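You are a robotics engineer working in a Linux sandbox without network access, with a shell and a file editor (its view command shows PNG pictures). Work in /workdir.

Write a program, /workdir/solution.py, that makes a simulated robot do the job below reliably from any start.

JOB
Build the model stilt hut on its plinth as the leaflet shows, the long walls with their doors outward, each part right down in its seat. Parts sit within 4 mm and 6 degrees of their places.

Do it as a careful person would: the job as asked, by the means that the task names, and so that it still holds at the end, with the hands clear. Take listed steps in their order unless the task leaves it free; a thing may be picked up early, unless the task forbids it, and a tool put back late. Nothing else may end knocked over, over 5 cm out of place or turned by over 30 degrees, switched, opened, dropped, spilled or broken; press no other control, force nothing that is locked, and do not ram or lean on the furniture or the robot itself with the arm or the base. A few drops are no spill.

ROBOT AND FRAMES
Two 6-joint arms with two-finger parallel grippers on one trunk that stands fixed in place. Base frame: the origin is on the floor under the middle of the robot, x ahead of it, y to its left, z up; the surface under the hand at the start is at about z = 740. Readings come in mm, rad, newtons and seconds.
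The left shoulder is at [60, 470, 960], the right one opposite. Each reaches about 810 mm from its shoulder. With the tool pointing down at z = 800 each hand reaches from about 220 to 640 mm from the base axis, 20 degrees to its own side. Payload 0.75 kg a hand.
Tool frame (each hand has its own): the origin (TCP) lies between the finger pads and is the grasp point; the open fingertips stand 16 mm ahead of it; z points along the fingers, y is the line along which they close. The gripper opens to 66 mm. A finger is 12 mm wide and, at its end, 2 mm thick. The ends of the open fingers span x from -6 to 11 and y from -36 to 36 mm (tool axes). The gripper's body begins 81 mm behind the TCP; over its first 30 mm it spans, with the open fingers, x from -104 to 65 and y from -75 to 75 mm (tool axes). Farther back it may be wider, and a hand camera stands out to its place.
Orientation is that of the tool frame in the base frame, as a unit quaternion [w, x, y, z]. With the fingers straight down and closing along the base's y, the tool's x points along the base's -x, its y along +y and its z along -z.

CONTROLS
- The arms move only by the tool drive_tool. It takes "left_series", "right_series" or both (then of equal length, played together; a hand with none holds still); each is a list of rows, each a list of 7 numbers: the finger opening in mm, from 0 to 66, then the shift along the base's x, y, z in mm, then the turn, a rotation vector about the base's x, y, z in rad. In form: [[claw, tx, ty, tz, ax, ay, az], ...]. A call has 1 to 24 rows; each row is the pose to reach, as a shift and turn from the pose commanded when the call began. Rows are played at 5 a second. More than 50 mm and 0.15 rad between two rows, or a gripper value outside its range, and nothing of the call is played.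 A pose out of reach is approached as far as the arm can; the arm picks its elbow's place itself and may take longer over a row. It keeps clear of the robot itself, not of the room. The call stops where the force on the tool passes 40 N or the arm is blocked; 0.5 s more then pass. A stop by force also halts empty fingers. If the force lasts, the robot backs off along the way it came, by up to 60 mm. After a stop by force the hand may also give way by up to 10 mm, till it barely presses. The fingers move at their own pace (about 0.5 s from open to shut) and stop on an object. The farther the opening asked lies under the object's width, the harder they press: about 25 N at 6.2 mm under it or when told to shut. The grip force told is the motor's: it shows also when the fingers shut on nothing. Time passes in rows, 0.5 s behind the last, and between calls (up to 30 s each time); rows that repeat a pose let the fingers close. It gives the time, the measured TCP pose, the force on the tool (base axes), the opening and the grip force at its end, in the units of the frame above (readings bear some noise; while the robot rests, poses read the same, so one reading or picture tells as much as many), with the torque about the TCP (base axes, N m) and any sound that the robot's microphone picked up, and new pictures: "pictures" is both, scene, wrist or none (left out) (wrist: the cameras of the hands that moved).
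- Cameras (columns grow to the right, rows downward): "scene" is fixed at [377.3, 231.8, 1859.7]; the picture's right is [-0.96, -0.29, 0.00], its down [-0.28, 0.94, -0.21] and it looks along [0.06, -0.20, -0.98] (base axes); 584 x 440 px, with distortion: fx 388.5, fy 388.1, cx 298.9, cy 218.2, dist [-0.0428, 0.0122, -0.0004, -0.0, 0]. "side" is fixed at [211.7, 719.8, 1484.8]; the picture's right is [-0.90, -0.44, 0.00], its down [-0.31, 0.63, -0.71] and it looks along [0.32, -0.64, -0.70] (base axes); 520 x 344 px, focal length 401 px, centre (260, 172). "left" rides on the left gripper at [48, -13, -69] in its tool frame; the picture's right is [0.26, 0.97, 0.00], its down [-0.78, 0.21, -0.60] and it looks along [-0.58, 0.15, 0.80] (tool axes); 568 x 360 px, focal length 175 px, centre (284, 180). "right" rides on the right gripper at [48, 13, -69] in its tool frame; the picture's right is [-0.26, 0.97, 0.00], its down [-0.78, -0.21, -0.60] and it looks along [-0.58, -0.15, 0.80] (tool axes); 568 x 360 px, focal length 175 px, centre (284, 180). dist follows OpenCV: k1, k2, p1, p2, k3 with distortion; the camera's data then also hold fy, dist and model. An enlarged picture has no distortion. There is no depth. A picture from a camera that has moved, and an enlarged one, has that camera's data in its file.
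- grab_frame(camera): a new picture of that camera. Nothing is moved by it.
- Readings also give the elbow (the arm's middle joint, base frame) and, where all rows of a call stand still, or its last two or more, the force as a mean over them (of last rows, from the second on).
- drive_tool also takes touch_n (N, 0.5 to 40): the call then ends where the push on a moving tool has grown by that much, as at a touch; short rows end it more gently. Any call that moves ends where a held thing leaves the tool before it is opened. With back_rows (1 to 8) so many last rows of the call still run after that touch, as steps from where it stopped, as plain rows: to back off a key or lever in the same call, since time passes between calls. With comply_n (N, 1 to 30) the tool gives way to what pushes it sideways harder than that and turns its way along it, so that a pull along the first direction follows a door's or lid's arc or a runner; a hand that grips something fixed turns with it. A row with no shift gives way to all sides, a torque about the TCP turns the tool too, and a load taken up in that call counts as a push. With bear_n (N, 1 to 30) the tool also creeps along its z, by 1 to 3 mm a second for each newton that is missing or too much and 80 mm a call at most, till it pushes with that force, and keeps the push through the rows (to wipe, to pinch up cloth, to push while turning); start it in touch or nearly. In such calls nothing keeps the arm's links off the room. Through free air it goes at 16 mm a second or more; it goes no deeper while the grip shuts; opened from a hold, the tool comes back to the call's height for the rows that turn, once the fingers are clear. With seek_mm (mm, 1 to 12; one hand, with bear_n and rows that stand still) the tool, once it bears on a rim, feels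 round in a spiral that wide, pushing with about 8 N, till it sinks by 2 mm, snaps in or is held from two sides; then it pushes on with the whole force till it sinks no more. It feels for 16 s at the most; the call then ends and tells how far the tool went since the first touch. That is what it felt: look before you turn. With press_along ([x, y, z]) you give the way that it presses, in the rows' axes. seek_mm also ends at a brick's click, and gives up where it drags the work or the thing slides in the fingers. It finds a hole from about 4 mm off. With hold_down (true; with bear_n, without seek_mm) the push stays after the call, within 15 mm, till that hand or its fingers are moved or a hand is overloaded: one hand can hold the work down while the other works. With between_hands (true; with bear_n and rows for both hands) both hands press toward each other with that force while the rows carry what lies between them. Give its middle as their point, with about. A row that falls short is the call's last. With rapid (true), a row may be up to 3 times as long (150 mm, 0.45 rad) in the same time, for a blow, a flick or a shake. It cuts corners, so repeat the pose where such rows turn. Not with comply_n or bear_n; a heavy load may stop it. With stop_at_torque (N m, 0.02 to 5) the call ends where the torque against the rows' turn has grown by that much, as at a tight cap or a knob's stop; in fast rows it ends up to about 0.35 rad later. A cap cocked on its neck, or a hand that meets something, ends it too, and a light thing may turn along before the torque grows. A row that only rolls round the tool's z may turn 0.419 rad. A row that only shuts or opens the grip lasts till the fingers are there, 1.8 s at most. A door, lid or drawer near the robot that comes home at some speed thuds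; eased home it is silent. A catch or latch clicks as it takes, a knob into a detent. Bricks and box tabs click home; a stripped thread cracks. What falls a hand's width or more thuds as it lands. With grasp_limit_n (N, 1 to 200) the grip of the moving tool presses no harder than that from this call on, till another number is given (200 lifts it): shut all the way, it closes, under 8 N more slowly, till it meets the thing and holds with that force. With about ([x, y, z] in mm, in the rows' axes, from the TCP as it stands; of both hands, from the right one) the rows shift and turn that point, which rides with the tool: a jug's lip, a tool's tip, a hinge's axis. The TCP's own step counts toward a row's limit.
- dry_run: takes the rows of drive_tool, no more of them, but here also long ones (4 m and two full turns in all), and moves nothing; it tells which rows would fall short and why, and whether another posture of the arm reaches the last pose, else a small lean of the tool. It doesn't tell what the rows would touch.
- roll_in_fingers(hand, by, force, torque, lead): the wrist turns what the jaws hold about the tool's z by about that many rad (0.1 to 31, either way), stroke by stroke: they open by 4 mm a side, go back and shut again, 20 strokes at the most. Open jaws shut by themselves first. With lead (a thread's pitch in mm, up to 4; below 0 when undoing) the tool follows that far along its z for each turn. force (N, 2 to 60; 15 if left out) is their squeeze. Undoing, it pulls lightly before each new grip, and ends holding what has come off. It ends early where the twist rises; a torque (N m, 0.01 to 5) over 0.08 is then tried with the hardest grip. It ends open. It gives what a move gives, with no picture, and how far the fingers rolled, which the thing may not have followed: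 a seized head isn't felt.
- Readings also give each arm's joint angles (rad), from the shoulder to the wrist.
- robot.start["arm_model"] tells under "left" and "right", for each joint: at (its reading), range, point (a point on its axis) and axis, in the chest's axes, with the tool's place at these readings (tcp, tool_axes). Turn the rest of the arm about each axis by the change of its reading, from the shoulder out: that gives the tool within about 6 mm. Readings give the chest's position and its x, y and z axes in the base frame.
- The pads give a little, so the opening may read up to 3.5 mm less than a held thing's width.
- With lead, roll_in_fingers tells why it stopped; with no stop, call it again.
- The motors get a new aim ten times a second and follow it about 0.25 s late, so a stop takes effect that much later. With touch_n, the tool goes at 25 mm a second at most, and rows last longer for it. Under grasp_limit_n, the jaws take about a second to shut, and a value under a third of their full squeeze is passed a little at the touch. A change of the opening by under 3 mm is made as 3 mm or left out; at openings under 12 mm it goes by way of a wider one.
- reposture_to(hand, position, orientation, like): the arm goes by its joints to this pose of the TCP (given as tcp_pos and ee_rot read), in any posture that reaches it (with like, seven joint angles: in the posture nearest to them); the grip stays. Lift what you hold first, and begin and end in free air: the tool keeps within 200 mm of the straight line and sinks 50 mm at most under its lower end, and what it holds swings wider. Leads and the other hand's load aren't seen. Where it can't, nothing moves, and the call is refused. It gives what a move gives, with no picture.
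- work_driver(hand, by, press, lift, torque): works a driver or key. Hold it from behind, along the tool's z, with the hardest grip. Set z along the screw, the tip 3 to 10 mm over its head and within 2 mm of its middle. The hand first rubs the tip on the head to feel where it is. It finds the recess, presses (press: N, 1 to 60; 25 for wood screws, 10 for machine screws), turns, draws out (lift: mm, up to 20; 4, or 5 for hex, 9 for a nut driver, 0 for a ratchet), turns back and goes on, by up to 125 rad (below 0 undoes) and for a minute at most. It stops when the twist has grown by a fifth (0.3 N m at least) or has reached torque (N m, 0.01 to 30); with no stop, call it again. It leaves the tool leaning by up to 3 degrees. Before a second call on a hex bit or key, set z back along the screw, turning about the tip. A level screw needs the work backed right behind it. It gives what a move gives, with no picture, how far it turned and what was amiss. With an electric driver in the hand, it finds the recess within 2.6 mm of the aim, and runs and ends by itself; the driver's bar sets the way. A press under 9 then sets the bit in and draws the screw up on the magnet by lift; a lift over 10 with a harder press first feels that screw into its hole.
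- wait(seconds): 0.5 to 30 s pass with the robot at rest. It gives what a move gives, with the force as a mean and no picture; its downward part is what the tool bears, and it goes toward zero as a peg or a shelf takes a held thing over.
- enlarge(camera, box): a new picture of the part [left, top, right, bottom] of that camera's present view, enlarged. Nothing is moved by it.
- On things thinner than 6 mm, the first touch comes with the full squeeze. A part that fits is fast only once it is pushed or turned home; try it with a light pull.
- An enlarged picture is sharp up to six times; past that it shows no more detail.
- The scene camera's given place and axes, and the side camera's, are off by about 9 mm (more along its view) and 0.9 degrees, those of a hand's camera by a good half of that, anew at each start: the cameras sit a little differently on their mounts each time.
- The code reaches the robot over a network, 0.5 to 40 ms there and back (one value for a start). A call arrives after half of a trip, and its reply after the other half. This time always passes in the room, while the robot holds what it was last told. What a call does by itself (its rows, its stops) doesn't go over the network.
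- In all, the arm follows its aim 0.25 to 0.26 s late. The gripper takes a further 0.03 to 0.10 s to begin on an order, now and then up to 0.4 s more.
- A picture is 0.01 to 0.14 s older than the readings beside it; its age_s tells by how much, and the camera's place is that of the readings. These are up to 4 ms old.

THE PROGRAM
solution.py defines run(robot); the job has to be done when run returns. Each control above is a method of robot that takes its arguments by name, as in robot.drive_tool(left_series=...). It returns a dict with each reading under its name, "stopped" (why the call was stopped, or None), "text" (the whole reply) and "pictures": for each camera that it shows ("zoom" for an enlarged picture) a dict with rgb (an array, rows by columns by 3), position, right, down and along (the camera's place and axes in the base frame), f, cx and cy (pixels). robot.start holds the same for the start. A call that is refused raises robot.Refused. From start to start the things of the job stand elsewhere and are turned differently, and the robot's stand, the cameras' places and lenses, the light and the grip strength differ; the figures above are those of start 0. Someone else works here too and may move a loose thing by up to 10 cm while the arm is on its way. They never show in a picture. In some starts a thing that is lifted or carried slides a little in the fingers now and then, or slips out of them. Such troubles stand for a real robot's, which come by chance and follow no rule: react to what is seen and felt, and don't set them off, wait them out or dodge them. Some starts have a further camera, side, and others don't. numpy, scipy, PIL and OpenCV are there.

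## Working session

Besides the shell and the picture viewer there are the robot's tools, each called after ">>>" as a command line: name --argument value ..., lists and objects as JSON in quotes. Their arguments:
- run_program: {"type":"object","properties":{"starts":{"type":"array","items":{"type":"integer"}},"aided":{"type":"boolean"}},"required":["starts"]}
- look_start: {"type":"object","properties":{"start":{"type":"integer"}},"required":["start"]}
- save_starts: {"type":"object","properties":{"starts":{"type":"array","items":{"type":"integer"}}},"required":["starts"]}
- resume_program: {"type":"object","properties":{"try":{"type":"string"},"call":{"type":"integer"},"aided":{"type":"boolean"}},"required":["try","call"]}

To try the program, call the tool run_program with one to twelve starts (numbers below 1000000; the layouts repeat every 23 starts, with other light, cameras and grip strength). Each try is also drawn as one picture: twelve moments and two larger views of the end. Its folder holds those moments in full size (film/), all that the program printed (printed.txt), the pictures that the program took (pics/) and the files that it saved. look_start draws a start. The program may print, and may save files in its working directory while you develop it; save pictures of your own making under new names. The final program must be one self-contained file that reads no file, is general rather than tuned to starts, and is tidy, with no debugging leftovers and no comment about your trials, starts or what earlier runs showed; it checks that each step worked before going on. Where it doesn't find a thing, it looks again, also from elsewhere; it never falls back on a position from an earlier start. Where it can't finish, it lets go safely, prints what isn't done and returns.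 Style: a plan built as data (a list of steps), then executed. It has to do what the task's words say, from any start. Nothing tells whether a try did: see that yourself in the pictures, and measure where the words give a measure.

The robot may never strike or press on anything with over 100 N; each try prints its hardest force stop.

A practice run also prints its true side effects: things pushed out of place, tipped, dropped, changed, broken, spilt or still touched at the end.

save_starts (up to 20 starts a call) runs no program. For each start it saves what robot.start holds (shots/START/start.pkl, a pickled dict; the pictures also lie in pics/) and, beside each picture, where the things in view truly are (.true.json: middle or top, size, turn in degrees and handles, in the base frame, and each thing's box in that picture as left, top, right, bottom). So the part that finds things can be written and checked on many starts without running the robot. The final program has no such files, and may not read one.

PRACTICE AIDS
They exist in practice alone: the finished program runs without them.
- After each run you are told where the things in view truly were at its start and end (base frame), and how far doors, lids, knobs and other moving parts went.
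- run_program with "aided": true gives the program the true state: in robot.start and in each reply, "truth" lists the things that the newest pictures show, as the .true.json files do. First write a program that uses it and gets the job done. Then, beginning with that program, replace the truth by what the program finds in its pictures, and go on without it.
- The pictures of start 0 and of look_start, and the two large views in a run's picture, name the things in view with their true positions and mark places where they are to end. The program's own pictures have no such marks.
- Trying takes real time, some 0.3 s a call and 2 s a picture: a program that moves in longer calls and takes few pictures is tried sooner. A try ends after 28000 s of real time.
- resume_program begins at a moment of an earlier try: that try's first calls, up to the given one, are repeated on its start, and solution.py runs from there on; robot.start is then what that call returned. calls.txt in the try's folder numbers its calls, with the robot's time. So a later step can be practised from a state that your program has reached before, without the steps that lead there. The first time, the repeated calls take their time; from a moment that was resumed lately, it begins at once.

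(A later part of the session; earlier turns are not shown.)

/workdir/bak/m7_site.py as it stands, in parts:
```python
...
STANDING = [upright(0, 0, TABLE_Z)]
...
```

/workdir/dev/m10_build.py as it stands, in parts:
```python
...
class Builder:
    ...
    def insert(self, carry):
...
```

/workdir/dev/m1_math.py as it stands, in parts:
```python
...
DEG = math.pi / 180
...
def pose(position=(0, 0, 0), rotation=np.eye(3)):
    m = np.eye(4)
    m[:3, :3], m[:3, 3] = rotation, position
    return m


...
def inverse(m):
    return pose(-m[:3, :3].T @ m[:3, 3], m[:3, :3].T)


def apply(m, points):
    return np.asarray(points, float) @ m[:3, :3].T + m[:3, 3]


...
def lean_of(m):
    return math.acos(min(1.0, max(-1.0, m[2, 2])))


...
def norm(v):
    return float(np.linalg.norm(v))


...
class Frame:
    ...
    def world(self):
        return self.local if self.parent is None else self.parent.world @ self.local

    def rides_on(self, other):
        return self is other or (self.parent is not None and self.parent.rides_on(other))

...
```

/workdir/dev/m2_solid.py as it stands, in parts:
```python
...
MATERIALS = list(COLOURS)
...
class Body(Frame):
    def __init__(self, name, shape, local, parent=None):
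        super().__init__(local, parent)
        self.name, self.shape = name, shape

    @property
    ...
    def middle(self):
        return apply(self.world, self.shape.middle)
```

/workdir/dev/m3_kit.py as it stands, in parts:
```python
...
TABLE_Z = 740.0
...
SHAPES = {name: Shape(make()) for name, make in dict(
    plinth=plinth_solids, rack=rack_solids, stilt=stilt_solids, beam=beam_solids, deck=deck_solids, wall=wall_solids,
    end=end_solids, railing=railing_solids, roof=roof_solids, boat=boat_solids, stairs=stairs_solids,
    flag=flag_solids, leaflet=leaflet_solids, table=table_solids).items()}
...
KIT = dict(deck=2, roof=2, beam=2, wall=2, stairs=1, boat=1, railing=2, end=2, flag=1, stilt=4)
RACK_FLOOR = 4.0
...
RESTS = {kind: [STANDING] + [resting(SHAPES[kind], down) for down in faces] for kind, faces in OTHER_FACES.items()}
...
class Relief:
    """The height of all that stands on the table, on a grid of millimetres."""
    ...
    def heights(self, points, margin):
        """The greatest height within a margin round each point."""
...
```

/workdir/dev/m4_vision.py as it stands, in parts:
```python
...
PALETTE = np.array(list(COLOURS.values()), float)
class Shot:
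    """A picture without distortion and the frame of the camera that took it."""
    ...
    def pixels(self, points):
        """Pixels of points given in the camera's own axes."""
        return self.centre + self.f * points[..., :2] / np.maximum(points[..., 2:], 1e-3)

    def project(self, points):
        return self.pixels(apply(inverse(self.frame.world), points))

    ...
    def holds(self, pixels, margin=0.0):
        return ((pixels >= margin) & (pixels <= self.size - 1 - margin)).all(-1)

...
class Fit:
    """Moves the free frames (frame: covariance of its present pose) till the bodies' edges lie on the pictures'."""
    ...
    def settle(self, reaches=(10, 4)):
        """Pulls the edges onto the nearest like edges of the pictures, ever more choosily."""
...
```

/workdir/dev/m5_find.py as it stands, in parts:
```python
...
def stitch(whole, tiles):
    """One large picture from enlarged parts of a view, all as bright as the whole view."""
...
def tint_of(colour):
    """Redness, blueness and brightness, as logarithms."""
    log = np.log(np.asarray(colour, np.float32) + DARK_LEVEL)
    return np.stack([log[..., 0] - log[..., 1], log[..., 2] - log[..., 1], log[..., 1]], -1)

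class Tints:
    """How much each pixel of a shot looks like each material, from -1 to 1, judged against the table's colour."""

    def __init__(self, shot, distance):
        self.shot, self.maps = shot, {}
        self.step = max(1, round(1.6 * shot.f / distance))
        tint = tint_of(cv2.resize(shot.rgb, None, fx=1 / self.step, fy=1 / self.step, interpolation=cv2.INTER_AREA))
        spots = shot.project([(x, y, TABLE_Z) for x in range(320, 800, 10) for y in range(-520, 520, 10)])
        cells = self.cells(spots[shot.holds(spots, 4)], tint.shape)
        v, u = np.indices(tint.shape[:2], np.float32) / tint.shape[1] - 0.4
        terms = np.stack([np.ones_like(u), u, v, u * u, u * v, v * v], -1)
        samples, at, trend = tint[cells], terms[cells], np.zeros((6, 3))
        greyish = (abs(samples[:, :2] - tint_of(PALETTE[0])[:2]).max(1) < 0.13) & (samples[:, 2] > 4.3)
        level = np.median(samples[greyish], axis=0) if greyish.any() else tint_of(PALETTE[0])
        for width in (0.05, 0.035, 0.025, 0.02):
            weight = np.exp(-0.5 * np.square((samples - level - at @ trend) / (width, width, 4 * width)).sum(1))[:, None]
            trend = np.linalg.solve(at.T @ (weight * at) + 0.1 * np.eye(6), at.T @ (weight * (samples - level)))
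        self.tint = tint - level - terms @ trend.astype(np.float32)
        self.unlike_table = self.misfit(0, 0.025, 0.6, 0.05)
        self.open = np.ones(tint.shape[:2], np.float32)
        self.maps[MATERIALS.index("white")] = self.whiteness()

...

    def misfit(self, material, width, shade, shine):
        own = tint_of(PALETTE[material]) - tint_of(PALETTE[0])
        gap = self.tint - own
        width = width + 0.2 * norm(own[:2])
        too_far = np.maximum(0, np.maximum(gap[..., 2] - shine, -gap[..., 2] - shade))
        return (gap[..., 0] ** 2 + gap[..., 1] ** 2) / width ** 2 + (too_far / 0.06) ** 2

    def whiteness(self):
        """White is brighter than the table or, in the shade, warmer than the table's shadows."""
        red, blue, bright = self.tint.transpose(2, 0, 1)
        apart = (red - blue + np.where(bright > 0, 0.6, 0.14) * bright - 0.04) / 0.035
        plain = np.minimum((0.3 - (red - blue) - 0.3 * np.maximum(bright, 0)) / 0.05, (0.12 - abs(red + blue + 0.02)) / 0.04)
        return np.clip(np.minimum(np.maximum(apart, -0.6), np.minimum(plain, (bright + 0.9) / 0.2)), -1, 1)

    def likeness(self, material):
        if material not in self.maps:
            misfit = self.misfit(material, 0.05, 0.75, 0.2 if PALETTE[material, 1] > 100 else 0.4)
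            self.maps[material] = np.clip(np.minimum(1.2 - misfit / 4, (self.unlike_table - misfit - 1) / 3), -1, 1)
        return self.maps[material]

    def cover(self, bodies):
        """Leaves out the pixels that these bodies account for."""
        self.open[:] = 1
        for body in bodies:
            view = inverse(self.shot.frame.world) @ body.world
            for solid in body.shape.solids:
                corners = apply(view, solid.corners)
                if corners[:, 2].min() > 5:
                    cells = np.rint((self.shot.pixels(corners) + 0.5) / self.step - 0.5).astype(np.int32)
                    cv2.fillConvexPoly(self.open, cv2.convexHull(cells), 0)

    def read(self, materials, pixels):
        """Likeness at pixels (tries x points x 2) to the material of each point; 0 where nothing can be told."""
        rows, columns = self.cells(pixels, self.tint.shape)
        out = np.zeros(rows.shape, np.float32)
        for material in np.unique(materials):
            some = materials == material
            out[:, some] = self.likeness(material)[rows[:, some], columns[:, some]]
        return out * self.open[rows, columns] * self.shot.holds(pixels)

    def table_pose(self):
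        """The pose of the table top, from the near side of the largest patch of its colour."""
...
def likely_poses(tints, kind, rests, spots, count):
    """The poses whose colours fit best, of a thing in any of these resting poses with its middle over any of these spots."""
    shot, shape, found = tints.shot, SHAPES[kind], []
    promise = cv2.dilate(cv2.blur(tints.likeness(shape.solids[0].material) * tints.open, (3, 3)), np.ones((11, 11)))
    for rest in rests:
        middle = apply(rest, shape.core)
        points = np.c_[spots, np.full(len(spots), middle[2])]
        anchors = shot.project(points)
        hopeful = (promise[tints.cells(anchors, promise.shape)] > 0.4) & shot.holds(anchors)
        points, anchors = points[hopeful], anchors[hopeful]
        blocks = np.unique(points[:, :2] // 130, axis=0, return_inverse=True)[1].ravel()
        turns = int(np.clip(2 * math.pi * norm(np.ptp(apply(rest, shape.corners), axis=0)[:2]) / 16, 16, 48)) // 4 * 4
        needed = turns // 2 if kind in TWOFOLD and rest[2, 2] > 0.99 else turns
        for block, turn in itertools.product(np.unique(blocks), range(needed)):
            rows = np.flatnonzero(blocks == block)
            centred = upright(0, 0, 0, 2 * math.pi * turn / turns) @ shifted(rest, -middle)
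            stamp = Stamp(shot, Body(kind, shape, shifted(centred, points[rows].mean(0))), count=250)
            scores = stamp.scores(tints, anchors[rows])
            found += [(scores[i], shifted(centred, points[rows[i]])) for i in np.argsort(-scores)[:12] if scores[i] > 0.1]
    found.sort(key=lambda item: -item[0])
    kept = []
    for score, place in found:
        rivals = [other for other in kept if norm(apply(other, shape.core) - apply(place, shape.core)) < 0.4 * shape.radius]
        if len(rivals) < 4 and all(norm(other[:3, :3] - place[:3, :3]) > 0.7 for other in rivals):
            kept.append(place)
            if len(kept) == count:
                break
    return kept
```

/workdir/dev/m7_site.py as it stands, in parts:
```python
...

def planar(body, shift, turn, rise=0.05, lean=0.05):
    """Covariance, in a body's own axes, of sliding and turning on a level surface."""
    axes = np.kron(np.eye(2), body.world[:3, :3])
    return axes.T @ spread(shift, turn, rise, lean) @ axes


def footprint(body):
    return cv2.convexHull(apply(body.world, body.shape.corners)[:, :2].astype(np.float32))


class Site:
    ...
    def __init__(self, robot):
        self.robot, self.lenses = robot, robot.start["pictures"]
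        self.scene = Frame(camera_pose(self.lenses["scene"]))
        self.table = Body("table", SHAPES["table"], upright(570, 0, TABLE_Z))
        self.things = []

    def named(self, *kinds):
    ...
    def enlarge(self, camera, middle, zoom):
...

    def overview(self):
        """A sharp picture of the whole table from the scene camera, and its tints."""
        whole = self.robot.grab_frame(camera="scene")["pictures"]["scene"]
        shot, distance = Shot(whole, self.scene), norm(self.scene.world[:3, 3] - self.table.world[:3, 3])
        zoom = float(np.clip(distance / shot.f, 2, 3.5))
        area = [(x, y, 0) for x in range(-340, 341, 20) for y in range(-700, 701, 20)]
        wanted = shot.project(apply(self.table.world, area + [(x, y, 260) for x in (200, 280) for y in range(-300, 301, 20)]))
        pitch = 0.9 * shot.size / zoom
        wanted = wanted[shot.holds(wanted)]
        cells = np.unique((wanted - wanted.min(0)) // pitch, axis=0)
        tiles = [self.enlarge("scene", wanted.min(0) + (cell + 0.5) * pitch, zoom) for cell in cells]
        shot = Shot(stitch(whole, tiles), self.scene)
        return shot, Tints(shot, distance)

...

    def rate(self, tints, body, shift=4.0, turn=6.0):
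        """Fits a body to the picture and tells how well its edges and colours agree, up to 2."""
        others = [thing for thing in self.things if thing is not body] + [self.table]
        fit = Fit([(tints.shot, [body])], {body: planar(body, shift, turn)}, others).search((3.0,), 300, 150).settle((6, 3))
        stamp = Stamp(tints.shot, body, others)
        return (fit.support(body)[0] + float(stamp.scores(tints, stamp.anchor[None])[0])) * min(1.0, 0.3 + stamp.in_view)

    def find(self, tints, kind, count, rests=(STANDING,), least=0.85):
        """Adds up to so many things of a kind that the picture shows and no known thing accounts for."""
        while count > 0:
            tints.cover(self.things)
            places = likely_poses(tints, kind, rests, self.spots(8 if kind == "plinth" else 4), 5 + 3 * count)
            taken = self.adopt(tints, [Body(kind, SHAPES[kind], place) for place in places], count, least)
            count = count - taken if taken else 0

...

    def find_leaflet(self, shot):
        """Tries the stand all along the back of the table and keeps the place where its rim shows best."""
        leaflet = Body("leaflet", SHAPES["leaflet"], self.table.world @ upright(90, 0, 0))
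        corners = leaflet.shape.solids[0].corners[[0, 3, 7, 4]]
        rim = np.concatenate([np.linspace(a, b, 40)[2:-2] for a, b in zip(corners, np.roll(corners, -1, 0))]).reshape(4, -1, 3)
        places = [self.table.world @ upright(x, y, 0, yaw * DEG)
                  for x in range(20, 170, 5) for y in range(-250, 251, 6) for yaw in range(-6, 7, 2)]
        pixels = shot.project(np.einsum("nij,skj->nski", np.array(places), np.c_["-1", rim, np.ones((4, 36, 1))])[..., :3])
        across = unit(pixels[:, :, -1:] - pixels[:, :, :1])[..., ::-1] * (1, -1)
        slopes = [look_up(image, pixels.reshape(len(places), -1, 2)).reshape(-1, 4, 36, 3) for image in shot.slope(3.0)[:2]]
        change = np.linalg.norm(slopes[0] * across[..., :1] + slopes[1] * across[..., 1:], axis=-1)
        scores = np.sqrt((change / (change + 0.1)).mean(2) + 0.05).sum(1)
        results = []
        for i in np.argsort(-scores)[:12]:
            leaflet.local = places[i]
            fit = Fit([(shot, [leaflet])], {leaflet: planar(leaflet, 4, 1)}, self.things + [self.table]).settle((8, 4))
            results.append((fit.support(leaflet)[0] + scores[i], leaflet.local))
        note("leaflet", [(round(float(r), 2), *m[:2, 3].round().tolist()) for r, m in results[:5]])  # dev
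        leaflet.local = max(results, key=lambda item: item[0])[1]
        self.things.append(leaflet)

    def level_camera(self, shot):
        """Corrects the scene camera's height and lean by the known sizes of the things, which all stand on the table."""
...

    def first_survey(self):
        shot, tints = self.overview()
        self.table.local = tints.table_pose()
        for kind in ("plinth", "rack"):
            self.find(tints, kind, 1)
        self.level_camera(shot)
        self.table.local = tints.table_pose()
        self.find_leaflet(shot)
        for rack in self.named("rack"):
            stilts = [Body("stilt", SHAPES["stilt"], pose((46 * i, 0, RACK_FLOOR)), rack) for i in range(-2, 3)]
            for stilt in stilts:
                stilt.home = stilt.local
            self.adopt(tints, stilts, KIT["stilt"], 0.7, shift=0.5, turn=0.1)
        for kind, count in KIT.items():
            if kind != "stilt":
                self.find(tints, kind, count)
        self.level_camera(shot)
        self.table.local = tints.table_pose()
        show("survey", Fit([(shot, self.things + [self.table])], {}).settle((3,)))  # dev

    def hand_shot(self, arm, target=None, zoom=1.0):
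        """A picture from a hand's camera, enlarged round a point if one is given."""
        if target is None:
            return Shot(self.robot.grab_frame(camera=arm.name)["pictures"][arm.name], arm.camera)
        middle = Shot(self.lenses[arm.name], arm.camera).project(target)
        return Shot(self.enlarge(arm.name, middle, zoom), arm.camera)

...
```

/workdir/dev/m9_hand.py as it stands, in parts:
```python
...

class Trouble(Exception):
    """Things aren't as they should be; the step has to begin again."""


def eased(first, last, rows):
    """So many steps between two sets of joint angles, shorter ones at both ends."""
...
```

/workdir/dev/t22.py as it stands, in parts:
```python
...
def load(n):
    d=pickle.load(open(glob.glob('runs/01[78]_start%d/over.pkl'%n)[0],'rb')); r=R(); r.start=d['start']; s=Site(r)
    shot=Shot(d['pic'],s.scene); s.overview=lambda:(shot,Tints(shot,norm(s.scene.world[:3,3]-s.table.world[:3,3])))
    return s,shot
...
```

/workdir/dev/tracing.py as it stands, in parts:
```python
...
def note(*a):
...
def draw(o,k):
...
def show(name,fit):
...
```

```bash
cd /workdir; python3 - <<'E'
def sub(f,a,b):
    s=open(f).read(); assert s.count(a)==1,(f,a,s.count(a)); open(f,'w').write(s.replace(a,b))
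f='dev/m5_find.py'
s=open(f).read()
a=s.index("    def cover(self, bodies):"); b=s.index("    def read(self, materials, pixels):")
s=s[:a]+'''    def cover(self, bodies):
        """Leaves out the pixels that these bodies account for."""
        shown, eye = np.zeros(self.open.shape, np.uint8), inverse(self.shot.frame.world)
        solids = [(apply(body.world, solid.corners), solid.material) for body in bodies for solid in body.shape.solids]
        for corners, material in sorted(solids, key=lambda item: item[0][:, 2].max()):
            corners = apply(eye, corners)
            if corners[:, 2].min() > 5:
                cells = np.rint((self.shot.pixels(corners) + 0.5) / self.step - 0.5).astype(np.int32)
                cv2.fillConvexPoly(shown, cv2.convexHull(cells), material)
        self.open[:] = 1
        for material in np.unique(shown[shown > 0]):
            there = shown == material
            zone = cv2.dilate(there.astype(np.uint8), np.ones((3, 3))) > 0
            usual = np.median(self.tint[there], axis=0)
            width = max(0.04, 2.5 * np.median(np.linalg.norm((self.tint[there] - usual)[:, :2], axis=1)))
            novel = np.clip(misfit(self.tint[zone] - usual, width, 0.8, 0.45) / 3 - 1, 0, 1)
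            self.open[zone] = np.minimum(self.open[zone], novel * (MATERIALS[material] not in ("paper", "black")))

'''+s[b:]
a=s.index("    def misfit(self"); b=s.index("    def whiteness")
s=s[:a]+s[b:]
s=s.replace('''class Tints:''','''def misfit(gap, width, shade, shine):
    """The squared size of a difference of tints, where so much shade and shine cost nothing."""
    too_far = np.maximum(0, np.maximum(gap[..., 2] - shine, -gap[..., 2] - shade))
    return (gap[..., 0] ** 2 + gap[..., 1] ** 2) / width ** 2 + (too_far / 0.06) ** 2


class Tints:''')
s=s.replace("self.unlike_table = self.misfit(0, 0.025, 0.6, 0.05)","self.unlike_table = misfit(self.tint, 0.025, 0.6, 0.05)")
s=s.replace('''            misfit = self.misfit(material, 0.05, 0.75, 0.2 if PALETTE[material, 1] > 100 else 0.4)
            self.maps[material] = np.clip(np.minimum(1.2 - misfit / 4, (self.unlike_table - misfit - 1) / 3), -1, 1)
''','''            own = tint_of(PALETTE[material]) - tint_of(PALETTE[0])
            unlike = misfit(self.tint - own, 0.05 + 0.2 * norm(own[:2]), 0.75, 0.2 if PALETTE[material, 1] > 100 else 0.4)
            self.maps[material] = np.clip(np.minimum(1.2 - unlike / 4, (self.unlike_table - unlike - 1) / 3), -1, 1)
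''')
s=s.replace('''    def __init__(self, shot, distance):
        self.shot, self.maps = shot, {}
        self.step = max(1, round(1.6 * shot.f / distance))''','''    def __init__(self, shot, distance):
        self.shot, self.distance, self.maps = shot, distance, {}
        self.step = max(1, round(1.6 * shot.f / distance))''')
s=s.replace('''with its middle over any of these spots."""''','''over any of these points."""''')
s=s.replace('''        points = np.c_[spots, np.full(len(spots), middle[2])]
''','''        points = spots + (0, 0, middle[2] - TABLE_Z)
''')
s=s.replace("np.unique(points[:, :2] // 130, axis=0","np.unique(points // (tints.distance / 8.5), axis=0")
open(f,'w').write(s)

f='dev/m7_site.py'
s=open(f).read()
a=s.index("    def overview(self):"); b=s.index("    def rate(self")
s=s[:a]+'''    def panorama(self, camera, frame):
        """The tints of a sharp picture of as much of the table as a camera has in view."""
        whole = self.robot.grab_frame(camera=camera)["pictures"][camera]
        shot, distance = Shot(whole, frame), 1.1 * (frame.world[2, 3] - TABLE_Z)
        zoom = float(np.clip(distance / shot.f, 2, 3.5))
        area = [(x, y, 0) for x in range(-340, 341, 20) for y in range(-700, 701, 20)]
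        wanted = shot.project(apply(self.table.world, area + [(x, y, 260) for x in (200, 280) for y in range(-300, 301, 20)]))
        pitch = 0.9 * shot.size / zoom
        wanted = wanted[shot.holds(wanted, 0.05 * shot.size * (frame is not self.scene))]
        cells = np.unique((wanted - wanted.min(0)) // pitch, axis=0)
        tiles = [self.enlarge(camera, wanted.min(0) + (cell + 0.5) * pitch, zoom) for cell in cells]
        return Tints(Shot(stitch(whole, tiles), frame), distance)

    def spots(self, pitch, anywhere):
        """Points all over the table; if anywhere, also on the things that stand there."""
        spots = apply(self.table.world, [(x, y, 0) for x in range(-304, 305, pitch) for y in range(-604, 605, pitch)])
        if not anywhere:
            return spots
        relief = Relief([thing for thing in self.things if thing.name != "leaflet"])
        levels = [np.c_[spots[:, :2], relief.heights(spots, margin)] for margin in (0, 14)]
        return np.vstack([levels[0], levels[1][levels[1][:, 2] > levels[0][:, 2] + 8]])

'''+s[b:]
a=s.index("    def find(self"); b=s.index("    def find_leaflet")
s=s[:a]+'''    def lacking(self, kind):
        return KIT.get(kind, 1) - len(self.named(kind))

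    def find(self, tints, kind, anyhow=False, hidden_by=()):
        """Adds the missing things of a kind that the picture shows standing on the table or, if anyhow, resting in any way."""
        while self.lacking(kind):
            tints.cover(self.things + list(hidden_by))
            rests = RESTS[kind] if anyhow else [STANDING]
            spots = self.spots(8 if kind == "plinth" else 4, anyhow)
            places = likely_poses(tints, kind, rests, spots, 3 + 2 * len(rests) + 3 * self.lacking(kind))
            if not self.adopt(tints, kind, [Body(kind, SHAPES[kind], place) for place in places], 0.85):
                return

    def find_in_rack(self, tints):
        for rack in self.named("rack") if self.lacking("stilt") else ():
            tints.cover(self.things)
            stilts = [Body("stilt", SHAPES["stilt"], pose((46 * i, 0, RACK_FLOOR)), rack) for i in range(-2, 3)]
            self.adopt(tints, "stilt", stilts, 0.7, shift=0.5, turn=0.1)

    def adopt(self, tints, kind, hopefuls, least, **freedom):
        """Takes the best rated of some bodies for real, as many as are missing; tells whether it took any."""
        rated = sorted(((self.rate(tints, body, **freedom), body) for body in hopefuls), key=lambda item: -item[0])
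        note(kind, [(round(r, 2), *b.world[:3, 3].round().astype(int).tolist(), round(lean_of(b.world) / DEG)) for r, b in rated[:self.lacking(kind) + 2]])  # dev
        before = len(self.things)
        for rating, body in rated:
            if rating > max(least, 0.7 * rated[0][0]) and self.lacking(kind) and not self.clashes(body):
                self.things.append(body)
                body.rating = rating  # dev
        return len(self.things) > before

    def clashes(self, body):
        """Whether a body would be where another one is, or where a closer look has shown none."""
        own, bottom = footprint(body), body.corners[:, 2].min()
        rivals = [other for other in self.things if not body.rides_on(other) and other.corners[:, 2].max() > bottom + 12]
        overlaps = (cv2.intersectConvexConvex(own, footprint(other))[0] / cv2.contourArea(own) for other in rivals)
        return (max(overlaps, default=0) > (0.15 if bottom < TABLE_Z + 10 else 0.6)
                or any(other.name == body.name and norm(other.corners[0] - body.corners[0]) < 5 for other in self.refuted))

    def forget(self, body):
        self.things = [thing for thing in self.things if not thing.rides_on(body)]

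    def check(self, tints):
        """Forgets the things off the plinth that the picture doesn't bear out."""
        tints.cover([])
        for thing in [thing for thing in self.things if thing.name != "leaflet" and not thing.rides_on(self.plinth)]:
            rating = self.rate(tints, thing, *((0.5, 0.1) if thing.parent else ()))
            if rating < (0.6 if thing.parent else 0.85):
                note("  gone", thing.name, thing.world[:3, 3], rating)  # dev
                self.forget(thing)

    def complete(self, tints, hidden_by=()):
        """Looks for all that is missing; tells whether every part is known."""
        self.find(tints, "rack", False, hidden_by)
        self.find_in_rack(tints)
        for kind in KIT:
            self.find(tints, kind, True, hidden_by)
        show("review", Fit([(tints.shot, self.things + [self.table])], {}).settle((3,)))  # dev
        return not any(map(self.lacking, KIT))

'''+s[b:]
a=s.index("    def first_survey"); b=s.index("    def hand_shot")
s=s[:a]+'''    def first_survey(self):
        tints = self.panorama("scene", self.scene)
        self.table.local = tints.table_pose()
        for kind in ("plinth", "rack"):
            self.find(tints, kind)
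        if self.lacking("plinth"):
            raise Trouble("the plinth isn't to be seen")
        self.level_camera(tints.shot)
        self.table.local = tints.table_pose()
        self.find_leaflet(tints.shot)
        self.find_in_rack(tints)
        for kind in KIT:
            if kind != "stilt":
                self.find(tints, kind)
        self.level_camera(tints.shot)
        self.table.local = tints.table_pose()
        show("survey", Fit([(tints.shot, self.things + [self.table])], {}).settle((3,)))  # dev

'''+s[b:]
s=s.replace("        self.things = []\n","        self.things, self.refuted = [], []\n")
s=s.replace("apply(body.world, body.shape.corners)[:, :2]","body.corners[:, :2]")
s=s.replace('''def planar(body''','''class Trouble(Exception):
    """Things aren't as they should be; the step has to begin again."""


def planar(body''')
open(f,'w').write(s)
sub('dev/m2_solid.py',"        self.name, self.shape = name, shape\n","        self.name, self.shape, self.home = name, shape, local\n")
sub('dev/t22.py',"s.overview=lambda:(shot,Tints(shot,norm(s.scene.world[:3,3]-s.table.world[:3,3])))","s.panorama=lambda c,f:Tints(shot,1.1*(f.world[2,3]-740))")
E
mkdir -p v/old; cp v/lay*.pkl v/old/; time python3 dev/t22.py 2>&1 | cut -c1-200
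```

```text
23 t17 miss {} low [('stilt', 0.97), ('stilt', 0.95), ('stilt', 0.94), ('stilt', 0.94)]
24 t18 miss {'stilt': 3} low [('stilt', 0.78)]
25 t17 miss {} low [('stilt', 0.88), ('stilt', 0.83), ('stilt', 0.8), ('stilt', 0.8), ('flag', 0.89)]
26 t19 miss {'boat': 1} low [('stilt', 0.92), ('stilt', 0.84), ('stilt', 0.76), ('stilt', 0.76), ('railing', 1.05)]
27 t16 miss {'flag': 1} low [('stilt', 0.97), ('stilt', 0.94), ('stilt', 0.87), ('stilt', 0.87)]
28 t17 miss {} low [('stilt', 0.84), ('stilt', 0.81), ('stilt', 0.79), ('stilt', 0.75), ('railing', 1.14)]
29 t17 miss {} low [('stilt', 0.92), ('stilt', 0.87), ('stilt', 0.85), ('stilt', 0.83)]
30 t19 miss {} low [('stilt', 0.84), ('stilt', 0.82), ('stilt', 0.8), ('stilt', 0.8), ('flag', 1.31)]
31 t21 miss {} low [('stilt', 0.91), ('stilt', 0.91), ('stilt', 0.89), ('stilt', 0.88)]
32 t19 miss {} low [('stilt', 0.89), ('stilt', 0.89), ('stilt', 0.88), ('stilt', 0.86), ('flag', 1.08)]
33 t16 miss {} low [('stilt', 0.87), ('stilt', 0.86), ('stilt', 0.84), ('stilt', 0.81), ('railing', 1.08)]
34 t20 miss {'flag': 1} low [('stilt', 0.79), ('stilt', 0.78), ('stilt', 0.74), ('stilt', 0.73), ('wall', 0.91)]
35 t14 miss {} low [('stilt', 0.81), ('stilt', 0.8), ('stilt', 0.79), ('stilt', 0.78)]
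36 t17 miss {} low [('stilt', 0.86), ('stilt', 0.81), ('stilt', 0.78), ('stilt', 0.78)]
37 t16 miss {} low [('stilt', 0.89), ('stilt', 0.86), ('stilt', 0.85), ('stilt', 0.81), ('end', 1.25), ('end', 1.22), ('flag', 1.27)]
38 t17 miss {} low [('stilt', 0.92), ('stilt', 0.83), ('stilt', 0.83), ('stilt', 0.83), ('end', 1.23), ('end', 1.21), ('flag', 1.15)]
39 t18 miss {} low [('stilt', 0.91), ('stilt', 0.91), ('stilt', 0.89), ('stilt', 0.88), ('end', 1.33), ('end', 1.24)]
40 t19 miss {} low [('stilt', 0.9), ('stilt', 0.85), ('stilt', 0.83), ('stilt', 0.78), ('railing', 1.26), ('railing', 1.19)]
41 t18 miss {'end': 1} low [('stilt', 0.91), ('stilt', 0.9), ('stilt', 0.89), ('stilt', 0.86), ('wall', 1.23), ('railing', 1.09), ('railing', 0.92), ('end', 1.01), ('flag', 1.06)]
42 t18 miss {'flag': 1} low [('stilt', 1.08), ('stilt', 1.07), ('stilt', 1.02), ('stilt', 1.0)]
43 t17 miss {'flag': 1} low [('stilt', 0.91), ('stilt', 0.9), ('stilt', 0.9), ('stilt', 0.88), ('end', 1.32)]
44 t22 miss {} low [('stilt', 0.91), ('stilt', 0.88), ('stilt', 0.85), ('stilt', 0.84), ('flag', 1.34)]
45 t17 miss {} low [('stilt', 0.85), ('stilt', 0.81), ('stilt', 0.8), ('stilt', 0.78)]
real	3m25.289s
user	6m34.770s
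sys	0m6.627s
```

```bash
cd /workdir; python3 - <<'E'
def sub(f,a,b):
    s=open(f).read(); assert s.count(a)==1,(f,a,s.count(a)); open(f,'w').write(s.replace(a,b))
sub('dev/m7_site.py','''            tints.cover(self.things)
            stilts =''','''            tints.cover([])
            stilts =''')
E
cat > dev/t34.py <<'E'
import sys; sys.path.insert(0,'/workdir/dev')
from t22 import *
def two(n):
    s,shot=load(n); log=[]; m7_site.note=lambda *a:log.append(a); m7_site.show=lambda *a:0
    s.first_survey(); tab,cam,th=pickle.load(open('v/old/lay%d.pkl'%n,'rb'))
    out=[n,[l for l in log if l[0] in('flag','boat','end')],[(k,m[:2,3].round()) for k,m in th if k in('flag','boat')]]
    s.complete(s.panorama('scene',s.scene)); out.append([l for l in log[-3:]])
    im=shot.rgb.copy()
    cv2.imwrite('v/sv%d.jpg'%n,tracing.draw(Fit([(shot,s.things+[s.table])],{}).settle((3,)).outlines[0],1)[...,::-1])
    return out
if __name__=='__main__':
    with mp.Pool(2) as p:
        for r in p.imap(two,[int(a) for a in sys.argv[1:]]): print(*r,sep='\n  ',flush=True)
E
time python3 dev/t34.py 27 43 26 42 2>&1 | cut -c1-420; python3 mont.py v/a.jpg 2 0.7 v/sv27.jpg v/sv43.jpg v/sv26.jpg v/sv42.jpg
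```

```text
27
  [('boat', [(np.float64(1.7), 359, -449, 740, 0)]), ('end', [(np.float64(1.56), 359, -55, 740, 0), (np.float64(1.53), 469, -268, 740, 0), (np.float64(1.13), 845, 221, 740, 0), (np.float64(0.77), 843, 106, 740, 0)]), ('flag', [(np.float64(0.42), 420, 243, 740, 0), (np.float64(0.39), 840, 99, 740, 0), (np.float64(0.35), 845, 126, 740, 0)])]
  [('boat', array([ 360., -447.])), ('flag', array([421., 244.]))]
  [('end', [(np.float64(1.56), 359, -55, 740, 0), (np.float64(1.53), 469, -268, 740, 0), (np.float64(1.13), 845, 221, 740, 0), (np.float64(0.77), 843, 106, 740, 0)]), ('flag', [(np.float64(0.42), 420, 243, 740, 0), (np.float64(0.39), 840, 99, 740, 0), (np.float64(0.35), 845, 126, 740, 0)]), ('flag', [(np.float64(1.41), 852, 143, 747, 90), (np.float64(1.16), 850, 117, 747, 90), (np.float64(1.07), 850, 150, 747, 90)])]
43
  [('boat', [(np.float64(1.58), 304, -414, 740, 0), (np.float64(1.57), 304, -414, 740, 0)]), ('end', [(np.float64(1.4), 539, -176, 740, 0), (np.float64(1.32), 376, -273, 740, 0), (np.float64(0.3), 519, 306, 740, 0), (np.float64(0.22), 505, 301, 740, 0)]), ('flag', [(np.float64(0.57), 510, 306, 740, 0), (np.float64(0.48), 507, 306, 740, 0), (np.float64(0.36), 508, 306, 740, 0)])]
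  [('boat', array([ 300., -415.])), ('flag', array([502., 305.]))]
  [('end', [(np.float64(1.4), 539, -176, 740, 0), (np.float64(1.32), 376, -273, 740, 0), (np.float64(0.3), 519, 306, 740, 0), (np.float64(0.22), 505, 301, 740, 0)]), ('flag', [(np.float64(0.57), 510, 306, 740, 0), (np.float64(0.48), 507, 306, 740, 0), (np.float64(0.36), 508, 306, 740, 0)]), ('flag', [(np.float64(0.56), 507, 305, 740, 0), (np.float64(0.53), 501, 304, 740, 0), (np.float64(0.49), 503, 305, 740, 0)])]
26
  [('boat', []), ('end', [(np.float64(1.87), 514, -214, 740, 0), (np.float64(1.67), 581, -262, 740, 0), (np.float64(1.25), 754, -178, 740, 0), (np.float64(1.01), 502, -210, 740, 0)]), ('flag', [(np.float64(1.44), 496, 320, 740, 0), (np.float64(0.73), 496, 323, 740, 0), (np.float64(0.66), 496, 329, 740, 0)])]
  [('boat', array([ 667., -277.])), ('flag', array([497., 326.]))]
  [('end', [(np.float64(1.87), 514, -214, 740, 0), (np.float64(1.67), 581, -262, 740, 0), (np.float64(1.25), 754, -178, 740, 0), (np.float64(1.01), 502, -210, 740, 0)]), ('flag', [(np.float64(1.44), 496, 320, 740, 0), (np.float64(0.73), 496, 323, 740, 0), (np.float64(0.66), 496, 329, 740, 0)]), ('boat', [(np.float64(1.76), 667, -277, 740, 0)])]
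42
  [('boat', [(np.float64(1.74), 406, -531, 740, 0)]), ('end', [(np.float64(1.46), 534, -318, 740, 0), (np.float64(1.46), 503, -378, 740, 0), (np.float64(0.38), 505, -380, 740, 0)]), ('flag', [])]
  [('boat', array([ 406., -530.]))]
  [('end', [(np.float64(1.46), 534, -318, 740, 0), (np.float64(1.46), 503, -378, 740, 0), (np.float64(0.38), 505, -380, 740, 0)]), ('flag', []), ('flag', [(np.float64(0.29), 662, -146, 771, 90), (np.float64(0.21), 636, -57, 771, 90), (np.float64(0.19), 666, -172, 771, 90)])]
real	0m58.607s
user	1m38.193s
sys	0m1.393s
```

View /workdir/v/a.jpg

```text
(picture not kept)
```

```bash
cd /workdir; ls; ls dev bak; wc -l dev/m*.py; cat dev/m1_math.py dev/m2_solid.py
```

```text
bak
dev
mont.py
pics
runs
shots
solution.py
start0
stats.py
v
bak:
m10_build.py
m1_math.py
m2_solid.py
m3_kit.py
m4_vision.py
m5_find.py
m6_arm.py
m7_site.py
m8_plan.py
m9_hand.py

dev:
__pycache__
brief.sh
cfg.json
dbg.py
geo.py
harness.py
kin0.py
m10_build.py
m1_math.py
m2_solid.py
m3_kit.py
m4_vision.py
m5_find.py
m6_arm.py
m7_site.py
m8_plan.py
m9_hand.py
runner.py
t1.py
t10.py
t11.py
t12.py
t13.py
t14.py
t15.py
t16.py
t17.py
t18.py
t19.py
t2.py
t20.py
t21.py
t22.py
t23.py
t24.py
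t25.py
t26.py
t27.py
t28.py
t29.py
t3.py
t30.py
t31.py
t32.py
t33.py
t34.py
t4.py
t5.py
t6.py
t7.py
t8.py
t9.py
tracing.py
x1.py
   185 dev/m10_build.py
   131 dev/m1_math.py
   115 dev/m2_solid.py
   200 dev/m3_kit.py
   289 dev/m4_vision.py
   181 dev/m5_find.py
   234 dev/m6_arm.py
   213 dev/m7_site.py
   208 dev/m8_plan.py
   243 dev/m9_hand.py
  1999 total
import collections
import itertools
import math

import cv2
import numpy as np
from scipy.spatial import ConvexHull
from scipy.spatial.transform import Rotation

# ---------------------------------------------------------------- poses

UP = np.array([0.0, 0.0, 1.0])
DEG = math.pi / 180


def rot(vector):
    return cv2.Rodrigues(np.asarray(vector, float))[0]


def rot_y(angle):
    c, s = math.cos(angle), math.sin(angle)
    return np.array([[c, 0, s], [0, 1.0, 0], [-s, 0, c]])


def rot_z(angle):
    c, s = math.cos(angle), math.sin(angle)
    return np.array([[c, -s, 0], [s, c, 0], [0, 0, 1.0]])


def rot_vector(matrix):
    return Rotation.from_matrix(matrix).as_rotvec()


def pose(position=(0, 0, 0), rotation=np.eye(3)):
    m = np.eye(4)
    m[:3, :3], m[:3, 3] = rotation, position
    return m


def upright(x, y, z, yaw=0.0):
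    return pose((x, y, z), rot_z(yaw))


def inverse(m):
    return pose(-m[:3, :3].T @ m[:3, 3], m[:3, :3].T)


def apply(m, points):
    return np.asarray(points, float) @ m[:3, :3].T + m[:3, 3]


def placed(poses, points):
    """Points in each of many poses."""
    return points @ poses[..., :3, :3].swapaxes(-1, -2) + poses[..., None, :3, 3]


def shifted(m, shift):
    return pose(m[:3, 3] + shift, m[:3, :3])


def nudge(twist):
    return pose(twist[:3], rot(twist[3:]))


def twist_between(a, b):
    """The twist, in a's own axes, that takes pose a to pose b."""
    d = inverse(a) @ b
    return np.r_[d[:3, 3], rot_vector(d[:3, :3])]


def gap_between(a, b):
    """The shift and turn, in base axes, that take pose a to pose b."""
    return np.r_[b[:3, 3] - a[:3, 3], rot_vector(b[:3, :3] @ a[:3, :3].T)]


def blend(a, b, share):
    gap = gap_between(a, b) * share
    return pose(a[:3, 3] + gap[:3], rot(gap[3:]) @ a[:3, :3])


def yaw_of(m):
    return math.atan2(m[1, 0] - m[0, 1], m[0, 0] + m[1, 1])


def lean_of(m):
    return math.acos(min(1.0, max(-1.0, m[2, 2])))


def wrap(angle):
    return (angle + math.pi) % (2 * math.pi) - math.pi


def norm(v):
    return float(np.linalg.norm(v))


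def unit(v):
    return v / (np.linalg.norm(v, axis=-1, keepdims=True) + 1e-12)


def spread(shift, turn, rise=None, lean=None):
    """Covariance of a pose: sideways mm, degrees about z, mm along z, degrees of lean."""
    rise = shift if rise is None else rise
    lean = turn if lean is None else lean
    return np.diag(np.square([shift, shift, rise, lean * DEG, lean * DEG, turn * DEG]))


def carried(covariance, m):
    """The covariance of a pose, given in the axes of a frame that lies at m in it."""
    adjoint = np.kron(np.eye(2), m[:3, :3])
    adjoint[:3, 3:] = np.cross(m[:3, 3], m[:3, :3].T).T
    return adjoint @ covariance @ adjoint.T


class Frame:
    """A pose that rides on another."""

    def __init__(self, local, parent=None):
        self.local, self.parent = local, parent

    @property
    def world(self):
        return self.local if self.parent is None else self.parent.world @ self.local

    def rides_on(self, other):
        return self is other or (self.parent is not None and self.parent.rides_on(other))

    def attach(self, parent):
        world = self.world
        self.parent = parent
        self.local = world if parent is None else inverse(parent.world) @ world
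from m1_math import *
# ---------------------------------------------------------------- shapes

COLOURS = dict(
    table=(165, 172, 176), sand=(210, 186, 139), water=(121, 172, 190), peg=(201, 163, 115),
    dark=(77, 60, 51), deck=(186, 145, 95), rack=(172, 128, 90), wall=(128, 90, 65),
    rib=(160, 120, 80), white=(237, 234, 232), red=(167, 79, 54), blue=(62, 115, 160),
    green=(55, 125, 70), pane=(70, 80, 92), frame=(150, 62, 58), hole=(48, 38, 26), black=(30, 29, 30),
    paper=(190, 187, 180))
MATERIALS = list(COLOURS)
UNKNOWN = -1


class Solid:
    """A convex body skinned over rings of corners; of a round one only the outline shows."""

    def __init__(self, rings, material, round_=False, paint=False, drawn=True):
        rings = np.asarray(rings, float)
        k, n = rings.shape[:2]
        self.corners = rings.reshape(-1, 3)
        self.material, self.paint, self.round = MATERIALS.index(material), paint, round_
        self.middle = self.corners.mean(0)
        self.radius = np.linalg.norm(self.corners - self.middle, axis=1).max()
        after = np.roll(rings, -1, axis=1)
        sides = np.cross(after[1:] - rings[:-1], rings[1:] - after[:-1]).reshape(-1, 3)
        caps = [np.cross(rings[i], after[i]).sum(0) for i in (0, -1)]
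        anchors = np.vstack([(rings[1:] + rings[:-1] + after[1:] + after[:-1]).reshape(-1, 3) / 4,
                             rings[0].mean(0), rings[-1].mean(0)])
        normals = unit(np.vstack([sides, caps]))
        self.normals = normals * np.sign(((anchors - self.middle) * normals).sum(1))[:, None]
        self.offsets = (self.normals * anchors).sum(1)
        bottom, top, edges = (k - 1) * n, (k - 1) * n + 1, []
        for i, j in itertools.product(range(k), range(n)):
            below = bottom if i == 0 else (i - 1) * n + j
            above = top if i == k - 1 else i * n + j
            if not paint:
                edges.append((rings[i, j], after[i, j], below, above, round_ and 0 < i < k - 1))
                if i < k - 1:
                    edges.append((rings[i, j], rings[i + 1, j], i * n + (j - 1) % n, above, round_))
            elif i == k - 1:
                edges.append((rings[i, j], after[i, j], top, top, False))
        self.edges = [(a, b, self.normals[f], self.normals[g], soft) for a, b, f, g, soft in edges if drawn]


def ring(outline, z):
    return [(x, y, z) for x, y in outline]


def rectangle(x0, x1, y0, y1):
    return [(x0, y0), (x1, y0), (x1, y1), (x0, y1)]


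def circle(x, y, diameter, sides=20):
    angles = (np.arange(sides) + 0.5) * 2 * math.pi / sides
    radius = diameter / (1 + math.cos(math.pi / sides))
    return np.c_[x + radius * np.cos(angles), y + radius * np.sin(angles)]


def box(x0, x1, y0, y1, z0, z1, material, **kind):
    outline = rectangle(x0, x1, y0, y1)
    return Solid([ring(outline, z0), ring(outline, z1)], material, **kind)


def turned(x, y, profile, material):
    return Solid([ring(circle(x, y, d), z) for z, d in profile], material, round_=True)


def patch(outline, z, material):
    return Solid([ring(outline, z - 0.02), ring(outline, z + 0.03)], material, paint=True)


def panel(axis, at, a0, a1, z0, z1, material, layer=1):
    """A painted rectangle on the upright face that lies at this x (axis 0) or y (axis 1)."""
    rings = [[(d, a, z) if axis == 0 else (a, d, z) for a, z in rectangle(a0, a1, z0, z1)]
             for d in (at, at + math.copysign(0.03 * layer, at))]
    return Solid(rings, material, paint=True)


class Shape:
    """Solids together, with their edges cut into short pieces."""

    def __init__(self, solids):
        self.solids = solids
        corners = np.vstack([s.corners for s in solids])
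        self.low, self.high = corners.min(0), corners.max(0)
        self.middle = (self.low + self.high) / 2
        self.radius = norm(self.high - self.low) / 2
        self.corners, self.core = corners, solids[0].middle
        massive = [s for s in solids if not s.paint]
        self.centre = np.average([s.middle for s in massive], 0, [ConvexHull(s.corners).volume for s in massive])
        self.hull = ConvexHull(np.vstack([s.corners for s in massive])).equations
        edges = [(i, *e) for i, s in enumerate(solids) for e in s.edges]
        self.drawn = bool(edges)
        if edges:
            owner, self.first, self.last, left, right, soft = (np.array(c) for c in zip(*edges))
            cuts = np.ceil(np.linalg.norm(self.last - self.first, axis=1) / 8 + 1e-6).astype(int)
            self.edge = np.repeat(np.arange(len(edges)), cuts)
            self.share = np.concatenate([np.arange(c) / c for c in cuts])
            self.step = ((self.last - self.first) / cuts[:, None])[self.edge]
            self.start = self.first[self.edge] + self.share[:, None] * (self.last - self.first)[self.edge]
            self.owner, self.left, self.right, self.soft = (a[self.edge] for a in (owner, left, right, soft))


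class Body(Frame):
    def __init__(self, name, shape, local, parent=None):
        super().__init__(local, parent)
        self.name, self.shape, self.home = name, shape, local

    @property
    def corners(self):
        return apply(self.world, self.shape.corners)

    @property
    def middle(self):
        return apply(self.world, self.shape.middle)
```

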